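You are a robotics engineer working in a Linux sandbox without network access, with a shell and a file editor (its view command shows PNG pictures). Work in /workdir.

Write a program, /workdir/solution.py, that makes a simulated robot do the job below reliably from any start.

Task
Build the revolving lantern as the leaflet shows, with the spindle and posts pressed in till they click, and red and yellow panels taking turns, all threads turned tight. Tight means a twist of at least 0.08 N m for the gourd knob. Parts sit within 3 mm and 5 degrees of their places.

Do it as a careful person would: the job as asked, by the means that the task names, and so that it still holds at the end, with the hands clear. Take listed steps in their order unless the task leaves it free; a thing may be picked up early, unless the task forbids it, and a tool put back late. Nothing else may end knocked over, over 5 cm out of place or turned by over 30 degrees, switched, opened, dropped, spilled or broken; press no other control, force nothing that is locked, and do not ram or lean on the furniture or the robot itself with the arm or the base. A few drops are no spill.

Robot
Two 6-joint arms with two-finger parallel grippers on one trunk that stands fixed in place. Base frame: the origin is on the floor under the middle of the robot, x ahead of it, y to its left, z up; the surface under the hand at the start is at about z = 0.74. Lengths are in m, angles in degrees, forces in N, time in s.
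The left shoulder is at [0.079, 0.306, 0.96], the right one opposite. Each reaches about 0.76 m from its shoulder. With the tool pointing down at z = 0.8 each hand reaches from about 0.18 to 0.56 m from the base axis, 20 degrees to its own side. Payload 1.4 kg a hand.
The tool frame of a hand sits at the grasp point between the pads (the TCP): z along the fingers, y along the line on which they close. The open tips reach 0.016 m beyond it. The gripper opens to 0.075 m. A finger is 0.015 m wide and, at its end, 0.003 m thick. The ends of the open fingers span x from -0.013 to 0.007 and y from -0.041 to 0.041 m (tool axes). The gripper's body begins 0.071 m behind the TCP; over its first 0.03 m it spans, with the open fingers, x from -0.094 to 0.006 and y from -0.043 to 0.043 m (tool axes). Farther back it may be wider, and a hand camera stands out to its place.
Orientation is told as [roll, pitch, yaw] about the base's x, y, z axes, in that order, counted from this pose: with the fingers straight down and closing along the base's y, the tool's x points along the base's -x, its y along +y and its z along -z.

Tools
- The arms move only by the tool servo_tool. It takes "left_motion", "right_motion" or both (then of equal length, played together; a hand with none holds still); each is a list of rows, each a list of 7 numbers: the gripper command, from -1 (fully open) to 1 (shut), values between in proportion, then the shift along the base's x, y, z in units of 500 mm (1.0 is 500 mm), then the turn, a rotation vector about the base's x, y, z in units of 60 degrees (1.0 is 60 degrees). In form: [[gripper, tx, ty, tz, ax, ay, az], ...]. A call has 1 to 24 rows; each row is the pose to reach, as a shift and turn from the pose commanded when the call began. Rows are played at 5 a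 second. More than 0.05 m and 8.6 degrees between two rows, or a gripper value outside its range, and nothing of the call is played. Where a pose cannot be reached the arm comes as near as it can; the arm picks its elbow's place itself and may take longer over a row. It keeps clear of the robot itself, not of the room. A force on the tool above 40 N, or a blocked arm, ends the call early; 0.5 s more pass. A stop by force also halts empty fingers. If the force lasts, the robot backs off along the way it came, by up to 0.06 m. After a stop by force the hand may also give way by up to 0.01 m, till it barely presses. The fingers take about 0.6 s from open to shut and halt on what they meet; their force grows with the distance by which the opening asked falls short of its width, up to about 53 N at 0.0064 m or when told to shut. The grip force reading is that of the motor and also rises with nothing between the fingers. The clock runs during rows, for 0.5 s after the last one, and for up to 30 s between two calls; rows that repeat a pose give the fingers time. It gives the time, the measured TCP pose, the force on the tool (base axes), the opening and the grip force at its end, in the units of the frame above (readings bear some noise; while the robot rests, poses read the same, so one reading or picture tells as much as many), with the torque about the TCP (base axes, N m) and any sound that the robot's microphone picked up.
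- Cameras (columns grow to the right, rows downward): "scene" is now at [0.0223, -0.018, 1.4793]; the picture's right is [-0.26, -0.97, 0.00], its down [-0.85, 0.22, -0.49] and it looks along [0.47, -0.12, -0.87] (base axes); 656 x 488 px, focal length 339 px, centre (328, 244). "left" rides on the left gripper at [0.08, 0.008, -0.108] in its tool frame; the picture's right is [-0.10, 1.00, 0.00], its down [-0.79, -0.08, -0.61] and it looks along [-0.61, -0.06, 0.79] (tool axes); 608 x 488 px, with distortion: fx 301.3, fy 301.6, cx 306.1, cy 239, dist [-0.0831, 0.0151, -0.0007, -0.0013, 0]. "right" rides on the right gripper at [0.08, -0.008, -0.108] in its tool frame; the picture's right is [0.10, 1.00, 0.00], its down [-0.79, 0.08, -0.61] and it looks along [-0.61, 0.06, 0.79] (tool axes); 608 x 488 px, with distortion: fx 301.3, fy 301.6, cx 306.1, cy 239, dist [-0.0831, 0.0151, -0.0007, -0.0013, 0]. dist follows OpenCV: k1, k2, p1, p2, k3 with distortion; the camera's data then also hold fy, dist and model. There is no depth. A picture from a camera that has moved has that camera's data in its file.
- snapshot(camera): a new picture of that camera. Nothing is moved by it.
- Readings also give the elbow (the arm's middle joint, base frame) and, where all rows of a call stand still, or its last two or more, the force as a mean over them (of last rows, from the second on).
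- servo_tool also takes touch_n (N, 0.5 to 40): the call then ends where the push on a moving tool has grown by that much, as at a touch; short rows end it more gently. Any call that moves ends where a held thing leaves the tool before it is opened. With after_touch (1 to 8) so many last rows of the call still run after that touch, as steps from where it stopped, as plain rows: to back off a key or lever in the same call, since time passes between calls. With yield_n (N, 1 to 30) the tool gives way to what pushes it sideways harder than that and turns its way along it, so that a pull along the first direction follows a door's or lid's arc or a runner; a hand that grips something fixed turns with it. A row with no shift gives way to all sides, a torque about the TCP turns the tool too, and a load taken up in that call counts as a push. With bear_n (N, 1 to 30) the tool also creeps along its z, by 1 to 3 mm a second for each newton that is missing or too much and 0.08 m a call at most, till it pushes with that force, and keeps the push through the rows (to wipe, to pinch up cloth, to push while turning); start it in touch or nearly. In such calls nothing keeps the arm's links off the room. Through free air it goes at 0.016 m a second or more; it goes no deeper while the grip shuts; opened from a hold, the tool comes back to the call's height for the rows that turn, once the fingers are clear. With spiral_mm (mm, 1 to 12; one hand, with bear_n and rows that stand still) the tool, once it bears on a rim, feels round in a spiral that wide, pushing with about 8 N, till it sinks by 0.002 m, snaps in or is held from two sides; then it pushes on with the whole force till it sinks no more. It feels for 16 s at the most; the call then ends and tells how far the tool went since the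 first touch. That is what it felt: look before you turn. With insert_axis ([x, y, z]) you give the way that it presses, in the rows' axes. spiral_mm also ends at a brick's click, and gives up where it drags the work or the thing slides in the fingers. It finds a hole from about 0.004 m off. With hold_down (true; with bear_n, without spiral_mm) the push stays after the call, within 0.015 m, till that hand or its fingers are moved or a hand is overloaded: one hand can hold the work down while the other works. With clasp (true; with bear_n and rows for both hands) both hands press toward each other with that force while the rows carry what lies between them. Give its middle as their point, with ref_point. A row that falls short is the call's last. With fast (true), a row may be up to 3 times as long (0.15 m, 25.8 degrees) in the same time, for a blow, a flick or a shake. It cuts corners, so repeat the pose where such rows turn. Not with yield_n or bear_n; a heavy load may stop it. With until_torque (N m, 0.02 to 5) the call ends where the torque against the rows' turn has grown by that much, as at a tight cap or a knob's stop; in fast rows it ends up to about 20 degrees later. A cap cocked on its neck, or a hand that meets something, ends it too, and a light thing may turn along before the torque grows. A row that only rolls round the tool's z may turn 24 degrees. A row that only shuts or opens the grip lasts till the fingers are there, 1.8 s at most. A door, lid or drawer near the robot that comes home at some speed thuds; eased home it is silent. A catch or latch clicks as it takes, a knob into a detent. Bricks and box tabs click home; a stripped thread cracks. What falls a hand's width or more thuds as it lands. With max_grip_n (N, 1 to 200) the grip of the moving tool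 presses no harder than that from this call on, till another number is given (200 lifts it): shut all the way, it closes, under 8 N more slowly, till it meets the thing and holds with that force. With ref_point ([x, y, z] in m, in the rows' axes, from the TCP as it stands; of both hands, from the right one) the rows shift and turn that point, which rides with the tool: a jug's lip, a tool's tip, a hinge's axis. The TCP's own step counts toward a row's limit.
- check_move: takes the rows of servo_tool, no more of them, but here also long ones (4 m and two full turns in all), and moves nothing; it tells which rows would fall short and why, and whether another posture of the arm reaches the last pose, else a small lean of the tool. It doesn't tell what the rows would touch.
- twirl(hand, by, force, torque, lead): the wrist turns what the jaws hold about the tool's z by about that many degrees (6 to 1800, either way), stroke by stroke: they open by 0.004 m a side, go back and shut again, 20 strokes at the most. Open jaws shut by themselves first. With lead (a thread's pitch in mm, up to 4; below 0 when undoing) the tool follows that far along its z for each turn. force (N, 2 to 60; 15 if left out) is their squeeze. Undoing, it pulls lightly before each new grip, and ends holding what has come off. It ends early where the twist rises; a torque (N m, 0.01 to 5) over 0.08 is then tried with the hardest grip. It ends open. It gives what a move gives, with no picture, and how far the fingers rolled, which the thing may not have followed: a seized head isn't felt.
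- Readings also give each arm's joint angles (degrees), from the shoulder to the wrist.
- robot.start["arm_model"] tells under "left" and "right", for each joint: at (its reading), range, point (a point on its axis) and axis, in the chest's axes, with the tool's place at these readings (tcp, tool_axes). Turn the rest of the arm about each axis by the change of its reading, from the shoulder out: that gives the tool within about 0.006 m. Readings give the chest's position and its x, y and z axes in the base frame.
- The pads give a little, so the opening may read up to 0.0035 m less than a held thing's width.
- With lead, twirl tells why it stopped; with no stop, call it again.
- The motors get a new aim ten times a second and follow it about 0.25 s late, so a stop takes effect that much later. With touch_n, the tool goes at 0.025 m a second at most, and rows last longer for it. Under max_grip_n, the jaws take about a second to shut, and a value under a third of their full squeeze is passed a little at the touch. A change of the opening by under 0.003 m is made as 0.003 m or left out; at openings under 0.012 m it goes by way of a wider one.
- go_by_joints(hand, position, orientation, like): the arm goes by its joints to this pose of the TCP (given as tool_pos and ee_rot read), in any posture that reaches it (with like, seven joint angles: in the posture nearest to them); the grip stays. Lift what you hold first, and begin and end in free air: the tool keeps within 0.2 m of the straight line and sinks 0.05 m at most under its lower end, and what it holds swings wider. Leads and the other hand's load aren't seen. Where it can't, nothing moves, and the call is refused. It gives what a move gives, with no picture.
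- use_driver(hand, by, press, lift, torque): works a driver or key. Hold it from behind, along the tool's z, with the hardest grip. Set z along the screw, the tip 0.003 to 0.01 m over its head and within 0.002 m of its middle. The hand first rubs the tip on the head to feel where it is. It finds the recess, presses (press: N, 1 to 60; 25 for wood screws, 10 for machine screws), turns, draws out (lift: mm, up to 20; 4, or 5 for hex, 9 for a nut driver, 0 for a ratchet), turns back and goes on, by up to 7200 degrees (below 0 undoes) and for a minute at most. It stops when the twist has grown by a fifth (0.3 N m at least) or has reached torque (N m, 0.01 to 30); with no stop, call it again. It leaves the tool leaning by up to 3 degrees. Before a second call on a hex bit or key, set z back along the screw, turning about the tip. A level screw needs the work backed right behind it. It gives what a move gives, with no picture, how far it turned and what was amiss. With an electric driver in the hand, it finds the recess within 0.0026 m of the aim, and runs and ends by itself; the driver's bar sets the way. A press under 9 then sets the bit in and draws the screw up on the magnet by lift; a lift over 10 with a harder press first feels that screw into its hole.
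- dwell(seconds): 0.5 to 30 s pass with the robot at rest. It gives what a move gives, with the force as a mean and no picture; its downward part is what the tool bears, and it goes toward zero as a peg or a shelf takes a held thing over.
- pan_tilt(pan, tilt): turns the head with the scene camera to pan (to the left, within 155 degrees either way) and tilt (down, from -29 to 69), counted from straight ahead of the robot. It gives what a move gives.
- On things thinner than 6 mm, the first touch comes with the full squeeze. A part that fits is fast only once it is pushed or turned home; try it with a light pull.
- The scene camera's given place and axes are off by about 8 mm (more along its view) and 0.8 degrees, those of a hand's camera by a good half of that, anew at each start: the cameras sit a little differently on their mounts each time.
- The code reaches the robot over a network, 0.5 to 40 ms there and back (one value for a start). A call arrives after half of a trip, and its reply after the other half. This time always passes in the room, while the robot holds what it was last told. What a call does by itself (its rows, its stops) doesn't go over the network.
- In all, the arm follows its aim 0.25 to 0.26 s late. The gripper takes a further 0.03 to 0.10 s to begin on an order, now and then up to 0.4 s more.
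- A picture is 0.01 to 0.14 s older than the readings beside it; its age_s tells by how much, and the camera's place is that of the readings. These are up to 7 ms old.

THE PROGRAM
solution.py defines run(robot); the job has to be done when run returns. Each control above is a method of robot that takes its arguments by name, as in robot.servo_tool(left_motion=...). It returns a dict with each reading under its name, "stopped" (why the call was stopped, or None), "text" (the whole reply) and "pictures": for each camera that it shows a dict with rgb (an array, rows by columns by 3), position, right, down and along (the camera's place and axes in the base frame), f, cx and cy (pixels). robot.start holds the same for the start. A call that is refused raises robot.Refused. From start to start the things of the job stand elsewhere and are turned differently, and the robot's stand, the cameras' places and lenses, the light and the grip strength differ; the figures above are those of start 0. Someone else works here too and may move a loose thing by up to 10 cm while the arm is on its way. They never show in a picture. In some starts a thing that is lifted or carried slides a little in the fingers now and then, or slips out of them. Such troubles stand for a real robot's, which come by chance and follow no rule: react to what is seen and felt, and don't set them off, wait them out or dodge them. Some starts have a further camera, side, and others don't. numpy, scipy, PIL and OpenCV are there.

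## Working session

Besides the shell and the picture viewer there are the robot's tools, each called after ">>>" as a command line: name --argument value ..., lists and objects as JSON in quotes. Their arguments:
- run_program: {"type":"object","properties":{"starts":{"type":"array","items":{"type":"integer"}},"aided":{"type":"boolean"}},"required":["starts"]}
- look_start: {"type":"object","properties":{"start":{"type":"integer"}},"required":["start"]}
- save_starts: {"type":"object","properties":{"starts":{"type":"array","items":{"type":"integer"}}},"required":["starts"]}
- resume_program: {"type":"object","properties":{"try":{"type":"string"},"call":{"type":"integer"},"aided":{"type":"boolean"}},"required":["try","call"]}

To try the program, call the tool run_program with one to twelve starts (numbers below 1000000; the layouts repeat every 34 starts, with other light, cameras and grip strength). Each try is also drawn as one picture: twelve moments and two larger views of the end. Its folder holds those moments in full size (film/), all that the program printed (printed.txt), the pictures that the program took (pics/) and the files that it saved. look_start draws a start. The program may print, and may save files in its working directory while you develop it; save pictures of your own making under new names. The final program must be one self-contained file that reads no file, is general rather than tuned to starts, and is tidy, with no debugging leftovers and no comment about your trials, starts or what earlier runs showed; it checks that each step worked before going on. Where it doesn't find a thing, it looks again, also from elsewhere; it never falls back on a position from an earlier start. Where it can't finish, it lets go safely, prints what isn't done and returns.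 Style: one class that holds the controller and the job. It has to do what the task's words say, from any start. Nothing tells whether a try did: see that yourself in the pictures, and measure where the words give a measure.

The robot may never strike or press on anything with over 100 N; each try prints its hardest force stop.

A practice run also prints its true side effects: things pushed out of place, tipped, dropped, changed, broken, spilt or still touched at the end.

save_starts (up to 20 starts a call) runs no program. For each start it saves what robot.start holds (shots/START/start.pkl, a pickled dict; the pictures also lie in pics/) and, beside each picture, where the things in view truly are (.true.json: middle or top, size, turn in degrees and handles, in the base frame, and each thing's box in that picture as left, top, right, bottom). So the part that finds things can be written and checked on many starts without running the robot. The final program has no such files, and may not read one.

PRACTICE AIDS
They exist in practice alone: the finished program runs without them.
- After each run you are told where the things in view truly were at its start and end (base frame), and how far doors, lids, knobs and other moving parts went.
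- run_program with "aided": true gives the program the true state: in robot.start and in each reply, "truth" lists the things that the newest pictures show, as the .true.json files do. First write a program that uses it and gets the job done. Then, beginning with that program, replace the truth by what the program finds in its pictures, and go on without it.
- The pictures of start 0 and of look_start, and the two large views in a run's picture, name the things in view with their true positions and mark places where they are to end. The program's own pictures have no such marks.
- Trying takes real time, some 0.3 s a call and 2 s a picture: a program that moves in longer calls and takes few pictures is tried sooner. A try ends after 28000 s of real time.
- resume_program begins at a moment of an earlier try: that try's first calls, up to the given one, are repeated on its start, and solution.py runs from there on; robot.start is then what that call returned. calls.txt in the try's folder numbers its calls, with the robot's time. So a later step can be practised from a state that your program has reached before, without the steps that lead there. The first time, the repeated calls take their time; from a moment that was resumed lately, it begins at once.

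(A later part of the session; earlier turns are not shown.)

>>> run_program --starts '[345,348,367,368,369,371,373,340,362,365,350,349]'

```text
start 345: the program ran to its end; ended at 689 s after 624 calls; force stops 0; side effects: none; picture: runs/031_start345/film.png
truly, at the start (base frame, m): lantern base middle [0.36, -0.05, 0.756], turned -90.0 degrees; candle ring middle [0.35, -0.508, 0.756], turned 12.0 degrees; paper rotor middle [0.349, -0.254, 0.778], turned 176.0 degrees; red lantern panel middle [0.46, -0.222, 0.81], turned 0.0 degrees; yellow lantern panel middle [0.46, -0.306, 0.81], turned 0.0 degrees; red lantern panel middle [0.46, -0.26, 0.81], turned 0.0 degrees; yellow lantern panel middle [0.46, -0.348, 0.81], turned 0.0 degrees; red lantern panel middle [0.46, -0.386, 0.81], turned 0.0 degrees; yellow lantern panel middle [0.46, -0.428, 0.81], turned 0.0 degrees; lantern crown middle [0.275, 0.251, 0.762], turned -101.0 degrees; lantern spindle middle [0.465, 0.11, 0.806], turned -90.0 degrees; grooved post middle [0.465, 0.35, 0.824], turned -90.0 degrees; grooved post middle [0.465, 0.31, 0.824], turned -90.0 degrees; grooved post middle [0.465, 0.27, 0.824], turned -90.0 degrees; grooved post middle [0.465, 0.23, 0.824], turned -90.0 degrees; grooved post middle [0.465, 0.19, 0.824], turned -90.0 degrees
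truly, at the end (base frame, m): lantern base middle [0.312, -0.061, 0.756], turned -77.0 degrees; candle ring middle [0.312, -0.06, 0.775], turned 43.0 degrees; paper rotor middle [0.311, -0.061, 0.857], turned 142.0 degrees; red lantern panel middle [0.236, -0.079, 0.835], turned 103.0 degrees; yellow lantern panel middle [0.388, -0.043, 0.835], turned 103.0 degrees; red lantern panel middle [0.366, -0.118, 0.835], turned 43.0 degrees; yellow lantern panel middle [0.259, -0.004, 0.835], turned 43.0 degrees; red lantern panel middle [0.335, 0.014, 0.835], turned -17.0 degrees; yellow lantern panel middle [0.289, -0.136, 0.835], turned -17.0 degrees; lantern crown middle [0.312, -0.061, 0.923], turned -78.0 degrees; grooved post middle [0.291, 0.026, 0.837], turned -137.0 degrees; grooved post middle [0.377, 0.0, 0.837], turned -78.0 degrees; grooved post middle [0.226, -0.035, 0.837], turned -77.0 degrees; grooved post middle [0.398, -0.088, 0.837], turned -76.0 degrees; grooved post middle [0.246, -0.123, 0.837], turned -77.0 degrees; grooved post middle [0.332, -0.149, 0.837], turned 163.0 degrees
Trouble: the crown has slipped out of the fingers.
The lantern is built.

start 348: the program ran to its end; ended at 654 s after 598 calls; force stops 0; side effects: none; picture: runs/031_start348/film.png
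truly, at the start (base frame, m): lantern base middle [0.36, -0.05, 0.756], turned -90.0 degrees; candle ring middle [0.259, -0.486, 0.756], turned -79.0 degrees; paper rotor middle [0.322, -0.267, 0.778], turned 71.0 degrees; red lantern panel middle [0.46, -0.222, 0.81], turned 0.0 degrees; yellow lantern panel middle [0.46, -0.306, 0.81], turned 0.0 degrees; red lantern panel middle [0.46, -0.26, 0.81], turned 0.0 degrees; yellow lantern panel middle [0.46, -0.348, 0.81], turned 0.0 degrees; red lantern panel middle [0.46, -0.386, 0.81], turned 0.0 degrees; yellow lantern panel middle [0.46, -0.428, 0.81], turned 0.0 degrees; lantern crown middle [0.263, 0.235, 0.762], turned -87.0 degrees; lantern spindle middle [0.465, 0.11, 0.806], turned -90.0 degrees; grooved post middle [0.465, 0.35, 0.824], turned -90.0 degrees; grooved post middle [0.465, 0.31, 0.824], turned -90.0 degrees; grooved post middle [0.465, 0.27, 0.824], turned -90.0 degrees; grooved post middle [0.465, 0.23, 0.824], turned -90.0 degrees; grooved post middle [0.465, 0.19, 0.824], turned -90.0 degrees
truly, at the end (base frame, m): lantern base middle [0.324, -0.048, 0.756], turned -78.0 degrees; paper rotor middle [0.324, -0.048, 0.857], turned 99.0 degrees; red lantern panel middle [0.3, -0.122, 0.835], turned -18.0 degrees; yellow lantern panel middle [0.248, -0.065, 0.835], turned 102.0 degrees; red lantern panel middle [0.272, 0.01, 0.835], turned 42.0 degrees; yellow lantern panel middle [0.376, -0.106, 0.835], turned 42.0 degrees; red lantern panel middle [0.4, -0.031, 0.835], turned 102.0 degrees; yellow lantern panel middle [0.348, 0.026, 0.835], turned -18.0 degrees; lantern crown middle [0.324, -0.048, 0.923], turned -78.0 degrees; lantern spindle middle [0.324, -0.048, 0.822], turned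 -153.0 degrees; grooved post middle [0.305, 0.04, 0.837], turned -138.0 degrees; grooved post middle [0.39, 0.012, 0.837], turned -79.0 degrees; grooved post middle [0.238, -0.021, 0.837], turned -138.0 degrees; grooved post middle [0.409, -0.076, 0.837], turned -78.0 degrees; grooved post middle [0.257, -0.109, 0.837], turned -78.0 degrees; grooved post middle [0.343, -0.136, 0.837], turned -78.0 degrees
Trouble: the base has slipped out of the fingers.
The lantern is built.

start 367: the program ran to its end; ended at 691 s after 649 calls; force stops 0; side effects: none; picture: runs/031_start367/film.png
truly, at the start (base frame, m): lantern base middle [0.36, -0.05, 0.756], turned -90.0 degrees; candle ring middle [0.326, -0.497, 0.756], turned -90.0 degrees; paper rotor middle [0.272, -0.27, 0.778], turned -100.0 degrees; red lantern panel middle [0.46, -0.222, 0.81], turned 0.0 degrees; yellow lantern panel middle [0.46, -0.306, 0.81], turned 0.0 degrees; red lantern panel middle [0.46, -0.26, 0.81], turned 0.0 degrees; yellow lantern panel middle [0.46, -0.348, 0.81], turned 0.0 degrees; red lantern panel middle [0.46, -0.386, 0.81], turned 0.0 degrees; yellow lantern panel middle [0.46, -0.428, 0.81], turned 0.0 degrees; lantern crown middle [0.307, 0.228, 0.762], turned -95.0 degrees; lantern spindle middle [0.465, 0.11, 0.806], turned -90.0 degrees; grooved post middle [0.465, 0.35, 0.824], turned -90.0 degrees; grooved post middle [0.465, 0.31, 0.824], turned -90.0 degrees; grooved post middle [0.465, 0.27, 0.824], turned -90.0 degrees; grooved post middle [0.465, 0.23, 0.824], turned -90.0 degrees; grooved post middle [0.465, 0.19, 0.824], turned -90.0 degrees
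truly, at the end (base frame, m): lantern base middle [0.315, -0.053, 0.756], turned -77.0 degrees; candle ring middle [0.315, -0.053, 0.775], turned 59.0 degrees; paper rotor middle [0.315, -0.053, 0.857], turned -72.0 degrees; red lantern panel middle [0.293, -0.127, 0.835], turned -17.0 degrees; yellow lantern panel middle [0.338, 0.021, 0.835], turned -17.0 degrees; red lantern panel middle [0.262, 0.004, 0.835], turned 43.0 degrees; yellow lantern panel middle [0.369, -0.11, 0.835], turned 43.0 degrees; red lantern panel middle [0.392, -0.035, 0.835], turned 103.0 degrees; yellow lantern panel middle [0.24, -0.071, 0.835], turned 103.0 degrees; lantern crown middle [0.316, -0.054, 0.923], turned -137.0 degrees; lantern spindle middle [0.315, -0.053, 0.822], turned -137.0 degrees; grooved post middle [0.295, 0.034, 0.837], turned -137.0 degrees; grooved post middle [0.381, 0.008, 0.837], turned -77.0 degrees; grooved post middle [0.229, -0.027, 0.837], turned -77.0 degrees; grooved post middle [0.401, -0.079, 0.837], turned 163.0 degrees; grooved post middle [0.25, -0.115, 0.837], turned -76.0 degrees
The lantern is built.

start 368: the program ran to its end; ended at 657 s after 588 calls; force stops 0; side effects: none; picture: runs/031_start368/film.png
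truly, at the start (base frame, m): lantern base middle [0.377, -0.033, 0.756], turned 89.0 degrees; candle ring middle [0.313, -0.436, 0.756], turned -93.0 degrees; paper rotor middle [0.277, -0.243, 0.778], turned 55.0 degrees; red lantern panel middle [0.46, -0.222, 0.81], turned 0.0 degrees; yellow lantern panel middle [0.46, -0.306, 0.81], turned 0.0 degrees; red lantern panel middle [0.46, -0.26, 0.81], turned 0.0 degrees; yellow lantern panel middle [0.46, -0.348, 0.81], turned 0.0 degrees; red lantern panel middle [0.46, -0.386, 0.81], turned 0.0 degrees; yellow lantern panel middle [0.46, -0.428, 0.81], turned 0.0 degrees; lantern crown middle [0.267, 0.25, 0.762], turned -96.0 degrees; lantern spindle middle [0.465, 0.11, 0.806], turned -90.0 degrees; grooved post middle [0.465, 0.35, 0.824], turned -90.0 degrees; grooved post middle [0.465, 0.31, 0.824], turned -90.0 degrees; grooved post middle [0.465, 0.27, 0.824], turned -90.0 degrees; grooved post middle [0.465, 0.23, 0.824], turned -90.0 degrees; grooved post middle [0.465, 0.19, 0.824], turned -90.0 degrees
truly, at the end (base frame, m): lantern base middle [0.317, -0.051, 0.756], turned 104.0 degrees; candle ring middle [0.317, -0.051, 0.775], turned 89.0 degrees; paper rotor middle [0.317, -0.05, 0.857], turned 83.0 degrees; red lantern panel middle [0.296, -0.125, 0.835], turned -16.0 degrees; yellow lantern panel middle [0.34, 0.024, 0.835], turned -16.0 degrees; red lantern panel middle [0.264, 0.006, 0.835], turned 44.0 degrees; yellow lantern panel middle [0.372, -0.107, 0.835], turned 44.0 degrees; red lantern panel middle [0.393, -0.032, 0.835], turned 104.0 degrees; yellow lantern panel middle [0.241, -0.069, 0.835], turned 104.0 degrees; lantern crown middle [0.317, -0.051, 0.923], turned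 -77.0 degrees; grooved post middle [0.296, 0.037, 0.837], turned -136.0 degrees; grooved post middle [0.382, 0.012, 0.837], turned -76.0 degrees; grooved post middle [0.231, -0.026, 0.837], turned -137.0 degrees; grooved post middle [0.404, -0.076, 0.837], turned -76.0 degrees; grooved post middle [0.253, -0.113, 0.837], turned -76.0 degrees; grooved post middle [0.339, -0.138, 0.837], turned -75.0 degrees
The lantern is built.

start 369: the program ran to its end; ended at 663 s after 592 calls; force stops 0; side effects: none; picture: runs/031_start369/film.png
truly, at the start (base frame, m): lantern base middle [0.41, -0.06, 0.756], turned 9.0 degrees; candle ring middle [0.357, -0.393, 0.756], turned 116.0 degrees; paper rotor middle [0.295, -0.26, 0.778], turned 101.0 degrees; red lantern panel middle [0.46, -0.222, 0.81], turned 0.0 degrees; yellow lantern panel middle [0.46, -0.306, 0.81], turned 0.0 degrees; red lantern panel middle [0.46, -0.26, 0.81], turned 0.0 degrees; yellow lantern panel middle [0.46, -0.348, 0.81], turned 0.0 degrees; red lantern panel middle [0.46, -0.386, 0.81], turned 0.0 degrees; yellow lantern panel middle [0.46, -0.428, 0.81], turned 0.0 degrees; lantern crown middle [0.304, 0.264, 0.762], turned -93.0 degrees; lantern spindle middle [0.465, 0.11, 0.806], turned -90.0 degrees; grooved post middle [0.465, 0.35, 0.824], turned -90.0 degrees; grooved post middle [0.465, 0.31, 0.824], turned -90.0 degrees; grooved post middle [0.465, 0.27, 0.824], turned -90.0 degrees; grooved post middle [0.465, 0.23, 0.824], turned -90.0 degrees; grooved post middle [0.465, 0.19, 0.824], turned -90.0 degrees
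truly, at the end (base frame, m): lantern base middle [0.311, -0.053, 0.756], turned -17.0 degrees; candle ring middle [0.311, -0.052, 0.775], turned -31.0 degrees; paper rotor middle [0.312, -0.053, 0.857], turned 133.0 degrees; red lantern panel middle [0.387, -0.034, 0.835], turned 103.0 degrees; yellow lantern panel middle [0.334, 0.022, 0.835], turned -16.0 degrees; red lantern panel middle [0.258, 0.004, 0.835], turned 43.0 degrees; yellow lantern panel middle [0.365, -0.11, 0.835], turned 43.0 degrees; red lantern panel middle [0.289, -0.128, 0.835], turned -16.0 degrees; yellow lantern panel middle [0.235, -0.072, 0.835], turned 103.0 degrees; lantern crown middle [0.311, -0.053, 0.923], turned -137.0 degrees; grooved post middle [0.29, 0.034, 0.837], turned -136.0 degrees; grooved post middle [0.377, 0.009, 0.837], turned -77.0 degrees; grooved post middle [0.225, -0.027, 0.837], turned -77.0 degrees; grooved post middle [0.397, -0.079, 0.837], turned -77.0 degrees; grooved post middle [0.246, -0.115, 0.837], turned -77.0 degrees; grooved post middle [0.332, -0.141, 0.837], turned -76.0 degrees
The lantern is built.

start 371: the program ran to its end; ended at 670 s after 608 calls; force stops 0; side effects: none; picture: runs/031_start371/film.png
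truly, at the start (base frame, m): lantern base middle [0.434, -0.004, 0.756], turned 113.0 degrees; candle ring middle [0.433, -0.461, 0.756], turned -37.0 degrees; paper rotor middle [0.343, -0.272, 0.778], turned -30.0 degrees; red lantern panel middle [0.51, -0.172, 0.81], turned 0.0 degrees; yellow lantern panel middle [0.51, -0.256, 0.81], turned 0.0 degrees; red lantern panel middle [0.51, -0.21, 0.81], turned 0.0 degrees; yellow lantern panel middle [0.51, -0.298, 0.81], turned 0.0 degrees; red lantern panel middle [0.51, -0.336, 0.81], turned 0.0 degrees; yellow lantern panel middle [0.51, -0.378, 0.81], turned 0.0 degrees; lantern crown middle [0.349, 0.31, 0.762], turned -84.0 degrees; lantern spindle middle [0.515, 0.16, 0.806], turned -90.0 degrees; grooved post middle [0.515, 0.4, 0.824], turned -90.0 degrees; grooved post middle [0.515, 0.36, 0.824], turned -90.0 degrees; grooved post middle [0.515, 0.32, 0.824], turned -90.0 degrees; grooved post middle [0.515, 0.28, 0.824], turned -90.0 degrees; grooved post middle [0.515, 0.24, 0.824], turned -90.0 degrees
truly, at the end (base frame, m): lantern base middle [0.324, -0.05, 0.756], turned 104.0 degrees; paper rotor middle [0.324, -0.05, 0.857], turned 16.0 degrees; red lantern panel middle [0.269, 0.006, 0.835], turned 44.0 degrees; yellow lantern panel middle [0.346, 0.025, 0.835], turned -16.0 degrees; red lantern panel middle [0.303, -0.125, 0.835], turned -15.0 degrees; yellow lantern panel middle [0.379, -0.105, 0.835], turned 44.0 degrees; red lantern panel middle [0.4, -0.03, 0.835], turned 104.0 degrees; yellow lantern panel middle [0.249, -0.069, 0.835], turned 104.0 degrees; lantern crown middle [0.324, -0.05, 0.923], turned -136.0 degrees; lantern spindle middle [0.324, -0.05, 0.822], turned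 -136.0 degrees; grooved post middle [0.302, 0.038, 0.837], turned -136.0 degrees; grooved post middle [0.389, 0.013, 0.837], turned -76.0 degrees; grooved post middle [0.238, -0.025, 0.837], turned -136.0 degrees; grooved post middle [0.411, -0.074, 0.837], turned -76.0 degrees; grooved post middle [0.26, -0.112, 0.837], turned -75.0 degrees; grooved post middle [0.346, -0.137, 0.837], turned 164.0 degrees
The lantern is built.

start 373: the program ran to its end; ended at 324 s after 342 calls; force stops 1, the hardest at 41 N; side effects: none; picture: runs/031_start373/film.png
truly, at the start (base frame, m): lantern base middle [0.377, 0.011, 0.756], turned -96.0 degrees; candle ring middle [0.38, -0.399, 0.756], turned 63.0 degrees; paper rotor middle [0.329, -0.242, 0.778], turned -18.0 degrees; red lantern panel middle [0.51, -0.172, 0.81], turned 0.0 degrees; yellow lantern panel middle [0.51, -0.256, 0.81], turned 0.0 degrees; red lantern panel middle [0.51, -0.21, 0.81], turned 0.0 degrees; yellow lantern panel middle [0.51, -0.298, 0.81], turned 0.0 degrees; red lantern panel middle [0.51, -0.336, 0.81], turned 0.0 degrees; yellow lantern panel middle [0.51, -0.378, 0.81], turned 0.0 degrees; lantern crown middle [0.336, 0.315, 0.762], turned -84.0 degrees; lantern spindle middle [0.515, 0.16, 0.806], turned -90.0 degrees; grooved post middle [0.515, 0.4, 0.824], turned -90.0 degrees; grooved post middle [0.515, 0.36, 0.824], turned -90.0 degrees; grooved post middle [0.515, 0.32, 0.824], turned -90.0 degrees; grooved post middle [0.515, 0.28, 0.824], turned -90.0 degrees; grooved post middle [0.515, 0.24, 0.824], turned -90.0 degrees
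truly, at the end (base frame, m): lantern base middle [0.299, -0.058, 0.756], turned -70.0 degrees; candle ring middle [0.299, -0.058, 0.775], turned -115.0 degrees; paper rotor middle [0.3, -0.058, 0.857], turned 17.0 degrees; red lantern panel middle [0.51, -0.172, 0.81], turned 0.0 degrees; yellow lantern panel middle [0.51, -0.256, 0.81], turned 0.0 degrees; red lantern panel middle [0.51, -0.21, 0.81], turned 0.0 degrees; yellow lantern panel middle [0.51, -0.298, 0.81], turned 0.0 degrees; red lantern panel middle [0.51, -0.336, 0.81], turned 0.0 degrees; yellow lantern panel middle [0.51, -0.378, 0.81], turned 0.0 degrees; lantern crown middle [0.336, 0.315, 0.762], turned -84.0 degrees; lantern spindle middle [0.299, -0.058, 0.822], turned -144.0 degrees; grooved post middle [0.515, 0.4, 0.824], turned -90.0 degrees; grooved post middle [0.322, 0.057, 0.749], turned -107.0 degrees; grooved post middle [0.211, -0.043, 0.837], turned -69.0 degrees; grooved post middle [0.388, -0.074, 0.837], turned -69.0 degrees; grooved post middle [0.242, -0.128, 0.837], turned -69.0 degrees
Trouble: the post 5 does not go in.
Trouble: the post 5 is not seen in its place.
Trouble: no hand can bring the post 5 to its place.
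Trouble: no hand can bring the post 5 to its place.
Trouble: no hand can bring the post 5 to its place.
Trouble: no hand can bring the post 5 to its place.
Not done: the job has stopped before post 5 is pressed in; the later steps are left, too.

start 340: the program ran to its end; ended at 621 s after 565 calls; force stops 0; side effects: none; picture: runs/031_start340/film.png
truly, at the start (base frame, m): lantern base middle [0.41, -0.15, 0.756], turned -90.0 degrees; candle ring middle [0.417, -0.639, 0.756], turned -79.0 degrees; paper rotor middle [0.289, -0.392, 0.778], turned -14.0 degrees; red lantern panel middle [0.51, -0.322, 0.81], turned 0.0 degrees; yellow lantern panel middle [0.51, -0.406, 0.81], turned 0.0 degrees; red lantern panel middle [0.51, -0.36, 0.81], turned 0.0 degrees; yellow lantern panel middle [0.51, -0.448, 0.81], turned 0.0 degrees; red lantern panel middle [0.51, -0.486, 0.81], turned 0.0 degrees; yellow lantern panel middle [0.51, -0.528, 0.81], turned 0.0 degrees; lantern crown middle [0.36, 0.175, 0.762], turned -82.0 degrees; lantern spindle middle [0.515, 0.01, 0.806], turned -90.0 degrees; grooved post middle [0.515, 0.25, 0.824], turned -90.0 degrees; grooved post middle [0.515, 0.21, 0.824], turned -90.0 degrees; grooved post middle [0.515, 0.17, 0.824], turned -90.0 degrees; grooved post middle [0.515, 0.13, 0.824], turned -90.0 degrees; grooved post middle [0.515, 0.09, 0.824], turned -90.0 degrees
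truly, at the end (base frame, m): lantern base middle [0.299, -0.056, 0.756], turned -75.0 degrees; candle ring middle [0.299, -0.055, 0.775], turned 165.0 degrees; paper rotor middle [0.298, -0.055, 0.857], turned 46.0 degrees; red lantern panel middle [0.375, -0.036, 0.835], turned 105.0 degrees; yellow lantern panel middle [0.32, 0.02, 0.835], turned -15.0 degrees; red lantern panel middle [0.279, -0.131, 0.835], turned -15.0 degrees; yellow lantern panel middle [0.354, -0.111, 0.835], turned 45.0 degrees; red lantern panel middle [0.244, -0.001, 0.835], turned 45.0 degrees; yellow lantern panel middle [0.224, -0.076, 0.835], turned 105.0 degrees; lantern crown middle [0.299, -0.056, 0.923], turned -136.0 degrees; grooved post middle [0.276, 0.031, 0.837], turned -136.0 degrees; grooved post middle [0.363, 0.008, 0.837], turned -75.0 degrees; grooved post middle [0.212, -0.032, 0.837], turned -77.0 degrees; grooved post middle [0.385, -0.079, 0.837], turned -75.0 degrees; grooved post middle [0.235, -0.119, 0.837], turned -135.0 degrees; grooved post middle [0.322, -0.143, 0.837], turned -135.0 degrees
Trouble: the base is not where it was.
Trouble: the base is not where it was.
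The lantern is built.

start 362: the program ran to its end; ended at 698 s after 629 calls; force stops 0; side effects: none; picture: runs/031_start362/film.png
truly, at the start (base frame, m): lantern base middle [0.41, -0.05, 0.756], turned -90.0 degrees; candle ring middle [0.387, -0.434, 0.756], turned 110.0 degrees; paper rotor middle [0.36, -0.248, 0.778], turned -107.0 degrees; red lantern panel middle [0.51, -0.222, 0.81], turned 0.0 degrees; yellow lantern panel middle [0.51, -0.306, 0.81], turned 0.0 degrees; red lantern panel middle [0.51, -0.26, 0.81], turned 0.0 degrees; yellow lantern panel middle [0.51, -0.348, 0.81], turned 0.0 degrees; red lantern panel middle [0.51, -0.386, 0.81], turned 0.0 degrees; yellow lantern panel middle [0.51, -0.428, 0.81], turned 0.0 degrees; lantern crown middle [0.361, 0.258, 0.762], turned -95.0 degrees; lantern spindle middle [0.515, 0.11, 0.806], turned -90.0 degrees; grooved post middle [0.515, 0.35, 0.824], turned -90.0 degrees; grooved post middle [0.515, 0.31, 0.824], turned -90.0 degrees; grooved post middle [0.515, 0.27, 0.824], turned -90.0 degrees; grooved post middle [0.515, 0.23, 0.824], turned -90.0 degrees; grooved post middle [0.515, 0.19, 0.824], turned -90.0 degrees
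truly, at the end (base frame, m): lantern base middle [0.319, -0.054, 0.756], turned -77.0 degrees; paper rotor middle [0.319, -0.054, 0.857], turned -78.0 degrees; red lantern panel middle [0.342, 0.02, 0.835], turned -17.0 degrees; yellow lantern panel middle [0.296, -0.128, 0.835], turned -18.0 degrees; red lantern panel middle [0.372, -0.111, 0.835], turned 43.0 degrees; yellow lantern panel middle [0.266, 0.003, 0.835], turned 43.0 degrees; red lantern panel middle [0.243, -0.072, 0.835], turned 103.0 degrees; yellow lantern panel middle [0.395, -0.036, 0.835], turned 103.0 degrees; lantern crown middle [0.318, -0.055, 0.923], turned -138.0 degrees; grooved post middle [0.299, 0.034, 0.837], turned -137.0 degrees; grooved post middle [0.385, 0.007, 0.837], turned -78.0 degrees; grooved post middle [0.233, -0.027, 0.837], turned -79.0 degrees; grooved post middle [0.405, -0.081, 0.837], turned -77.0 degrees; grooved post middle [0.253, -0.115, 0.837], turned -77.0 degrees; grooved post middle [0.339, -0.142, 0.837], turned -138.0 degrees; gourd knob middle [0.318, -0.055, 0.957], turned -52.0 degrees
The lantern is built.

start 365: the program ran to its end; ended at 654 s after 598 calls; force stops 0; side effects: none; picture: runs/031_start365/film.png
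truly, at the start (base frame, m): lantern base middle [0.38, -0.008, 0.756], turned -81.0 degrees; candle ring middle [0.307, -0.364, 0.756], turned 60.0 degrees; paper rotor middle [0.352, -0.23, 0.778], turned 164.0 degrees; red lantern panel middle [0.51, -0.172, 0.81], turned 0.0 degrees; yellow lantern panel middle [0.51, -0.256, 0.81], turned 0.0 degrees; red lantern panel middle [0.51, -0.21, 0.81], turned 0.0 degrees; yellow lantern panel middle [0.51, -0.298, 0.81], turned 0.0 degrees; red lantern panel middle [0.51, -0.336, 0.81], turned 0.0 degrees; yellow lantern panel middle [0.51, -0.378, 0.81], turned 0.0 degrees; lantern crown middle [0.346, 0.318, 0.762], turned -101.0 degrees; lantern spindle middle [0.515, 0.16, 0.806], turned -90.0 degrees; grooved post middle [0.515, 0.4, 0.824], turned -90.0 degrees; grooved post middle [0.515, 0.36, 0.824], turned -90.0 degrees; grooved post middle [0.515, 0.32, 0.824], turned -90.0 degrees; grooved post middle [0.515, 0.28, 0.824], turned -90.0 degrees; grooved post middle [0.515, 0.24, 0.824], turned -90.0 degrees
truly, at the end (base frame, m): lantern base middle [0.307, -0.048, 0.756], turned -76.0 degrees; candle ring middle [0.308, -0.048, 0.775], turned 44.0 degrees; paper rotor middle [0.307, -0.048, 0.857], turned -170.0 degrees; red lantern panel middle [0.232, -0.067, 0.835], turned 105.0 degrees; yellow lantern panel middle [0.285, -0.123, 0.835], turned -16.0 degrees; red lantern panel middle [0.362, -0.104, 0.835], turned 44.0 degrees; yellow lantern panel middle [0.253, 0.008, 0.835], turned 44.0 degrees; red lantern panel middle [0.328, 0.027, 0.835], turned -16.0 degrees; yellow lantern panel middle [0.383, -0.029, 0.835], turned 104.0 degrees; lantern crown middle [0.307, -0.048, 0.923], turned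 -136.0 degrees; grooved post middle [0.284, 0.039, 0.837], turned -135.0 degrees; grooved post middle [0.371, 0.015, 0.837], turned 164.0 degrees; grooved post middle [0.22, -0.024, 0.837], turned -137.0 degrees; grooved post middle [0.394, -0.072, 0.837], turned -76.0 degrees; grooved post middle [0.243, -0.111, 0.837], turned -76.0 degrees; grooved post middle [0.329, -0.135, 0.837], turned -135.0 degrees
The lantern is built.

start 350: the program ran to its end; ended at 663 s after 614 calls; force stops 0; side effects: none; picture: runs/031_start350/film.png
truly, at the start (base frame, m): lantern base middle [0.454, -0.004, 0.756], turned -164.0 degrees; candle ring middle [0.29, -0.442, 0.756], turned 8.0 degrees; paper rotor middle [0.342, -0.32, 0.778], turned -34.0 degrees; red lantern panel middle [0.51, -0.172, 0.81], turned 0.0 degrees; yellow lantern panel middle [0.51, -0.256, 0.81], turned 0.0 degrees; red lantern panel middle [0.51, -0.21, 0.81], turned 0.0 degrees; yellow lantern panel middle [0.51, -0.298, 0.81], turned 0.0 degrees; red lantern panel middle [0.51, -0.336, 0.81], turned 0.0 degrees; yellow lantern panel middle [0.51, -0.378, 0.81], turned 0.0 degrees; lantern crown middle [0.35, 0.276, 0.762], turned -100.0 degrees; lantern spindle middle [0.515, 0.16, 0.806], turned -90.0 degrees; grooved post middle [0.515, 0.4, 0.824], turned -90.0 degrees; grooved post middle [0.515, 0.36, 0.824], turned -90.0 degrees; grooved post middle [0.515, 0.32, 0.824], turned -90.0 degrees; grooved post middle [0.515, 0.28, 0.824], turned -90.0 degrees; grooved post middle [0.515, 0.24, 0.824], turned -90.0 degrees
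truly, at the end (base frame, m): lantern base middle [0.305, -0.053, 0.756], turned 166.0 degrees; candle ring middle [0.305, -0.053, 0.775], turned 151.0 degrees; paper rotor middle [0.306, -0.053, 0.857], turned 11.0 degrees; red lantern panel middle [0.231, -0.075, 0.835], turned 106.0 degrees; yellow lantern panel middle [0.288, -0.128, 0.835], turned -14.0 degrees; red lantern panel middle [0.362, -0.107, 0.835], turned 47.0 degrees; yellow lantern panel middle [0.249, 0.001, 0.835], turned 46.0 degrees; red lantern panel middle [0.324, 0.023, 0.835], turned -14.0 degrees; yellow lantern panel middle [0.38, -0.03, 0.835], turned 106.0 degrees; lantern crown middle [0.305, -0.053, 0.923], turned -134.0 degrees; grooved post middle [0.28, 0.033, 0.837], turned -133.0 degrees; grooved post middle [0.367, 0.012, 0.837], turned 166.0 degrees; grooved post middle [0.218, -0.032, 0.837], turned -135.0 degrees; grooved post middle [0.393, -0.074, 0.837], turned -74.0 degrees; grooved post middle [0.243, -0.118, 0.837], turned -74.0 degrees; grooved post middle [0.331, -0.139, 0.837], turned -135.0 degrees
The lantern is built.

start 349: the program ran to its end; ended at 661 s after 610 calls; force stops 0; side effects: none; picture: runs/031_start349/film.png
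truly, at the start (base frame, m): lantern base middle [0.427, -0.094, 0.756], turned -2.0 degrees; candle ring middle [0.325, -0.423, 0.756], turned -76.0 degrees; paper rotor middle [0.254, -0.273, 0.778], turned -88.0 degrees; red lantern panel middle [0.51, -0.272, 0.81], turned 0.0 degrees; yellow lantern panel middle [0.51, -0.356, 0.81], turned 0.0 degrees; red lantern panel middle [0.51, -0.31, 0.81], turned 0.0 degrees; yellow lantern panel middle [0.51, -0.398, 0.81], turned 0.0 degrees; red lantern panel middle [0.51, -0.436, 0.81], turned 0.0 degrees; yellow lantern panel middle [0.51, -0.478, 0.81], turned 0.0 degrees; lantern crown middle [0.334, 0.18, 0.762], turned -105.0 degrees; lantern spindle middle [0.515, 0.06, 0.806], turned -90.0 degrees; grooved post middle [0.515, 0.3, 0.824], turned -90.0 degrees; grooved post middle [0.515, 0.26, 0.824], turned -90.0 degrees; grooved post middle [0.515, 0.22, 0.824], turned -90.0 degrees; grooved post middle [0.515, 0.18, 0.824], turned -90.0 degrees; grooved post middle [0.515, 0.14, 0.824], turned -90.0 degrees
truly, at the end (base frame, m): lantern base middle [0.316, -0.07, 0.756], turned -20.0 degrees; paper rotor middle [0.316, -0.071, 0.857], turned -79.0 degrees; red lantern panel middle [0.393, -0.056, 0.835], turned 100.0 degrees; yellow lantern panel middle [0.343, 0.003, 0.835], turned -20.0 degrees; red lantern panel middle [0.266, -0.011, 0.835], turned 40.0 degrees; yellow lantern panel middle [0.367, -0.13, 0.835], turned 40.0 degrees; red lantern panel middle [0.289, -0.144, 0.835], turned -20.0 degrees; yellow lantern panel middle [0.239, -0.084, 0.835], turned 100.0 degrees; lantern crown middle [0.316, -0.07, 0.923], turned -141.0 degrees; lantern spindle middle [0.316, -0.07, 0.822],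 turned -155.0 degrees; grooved post middle [0.3, 0.018, 0.837], turned -139.0 degrees; grooved post middle [0.384, -0.012, 0.837], turned -80.0 degrees; grooved post middle [0.231, -0.04, 0.837], turned -140.0 degrees; grooved post middle [0.4, -0.101, 0.837], turned 160.0 degrees; grooved post middle [0.247, -0.128, 0.837], turned -80.0 degrees; grooved post middle [0.332, -0.159, 0.837], turned -140.0 degrees
The lantern is built.
```

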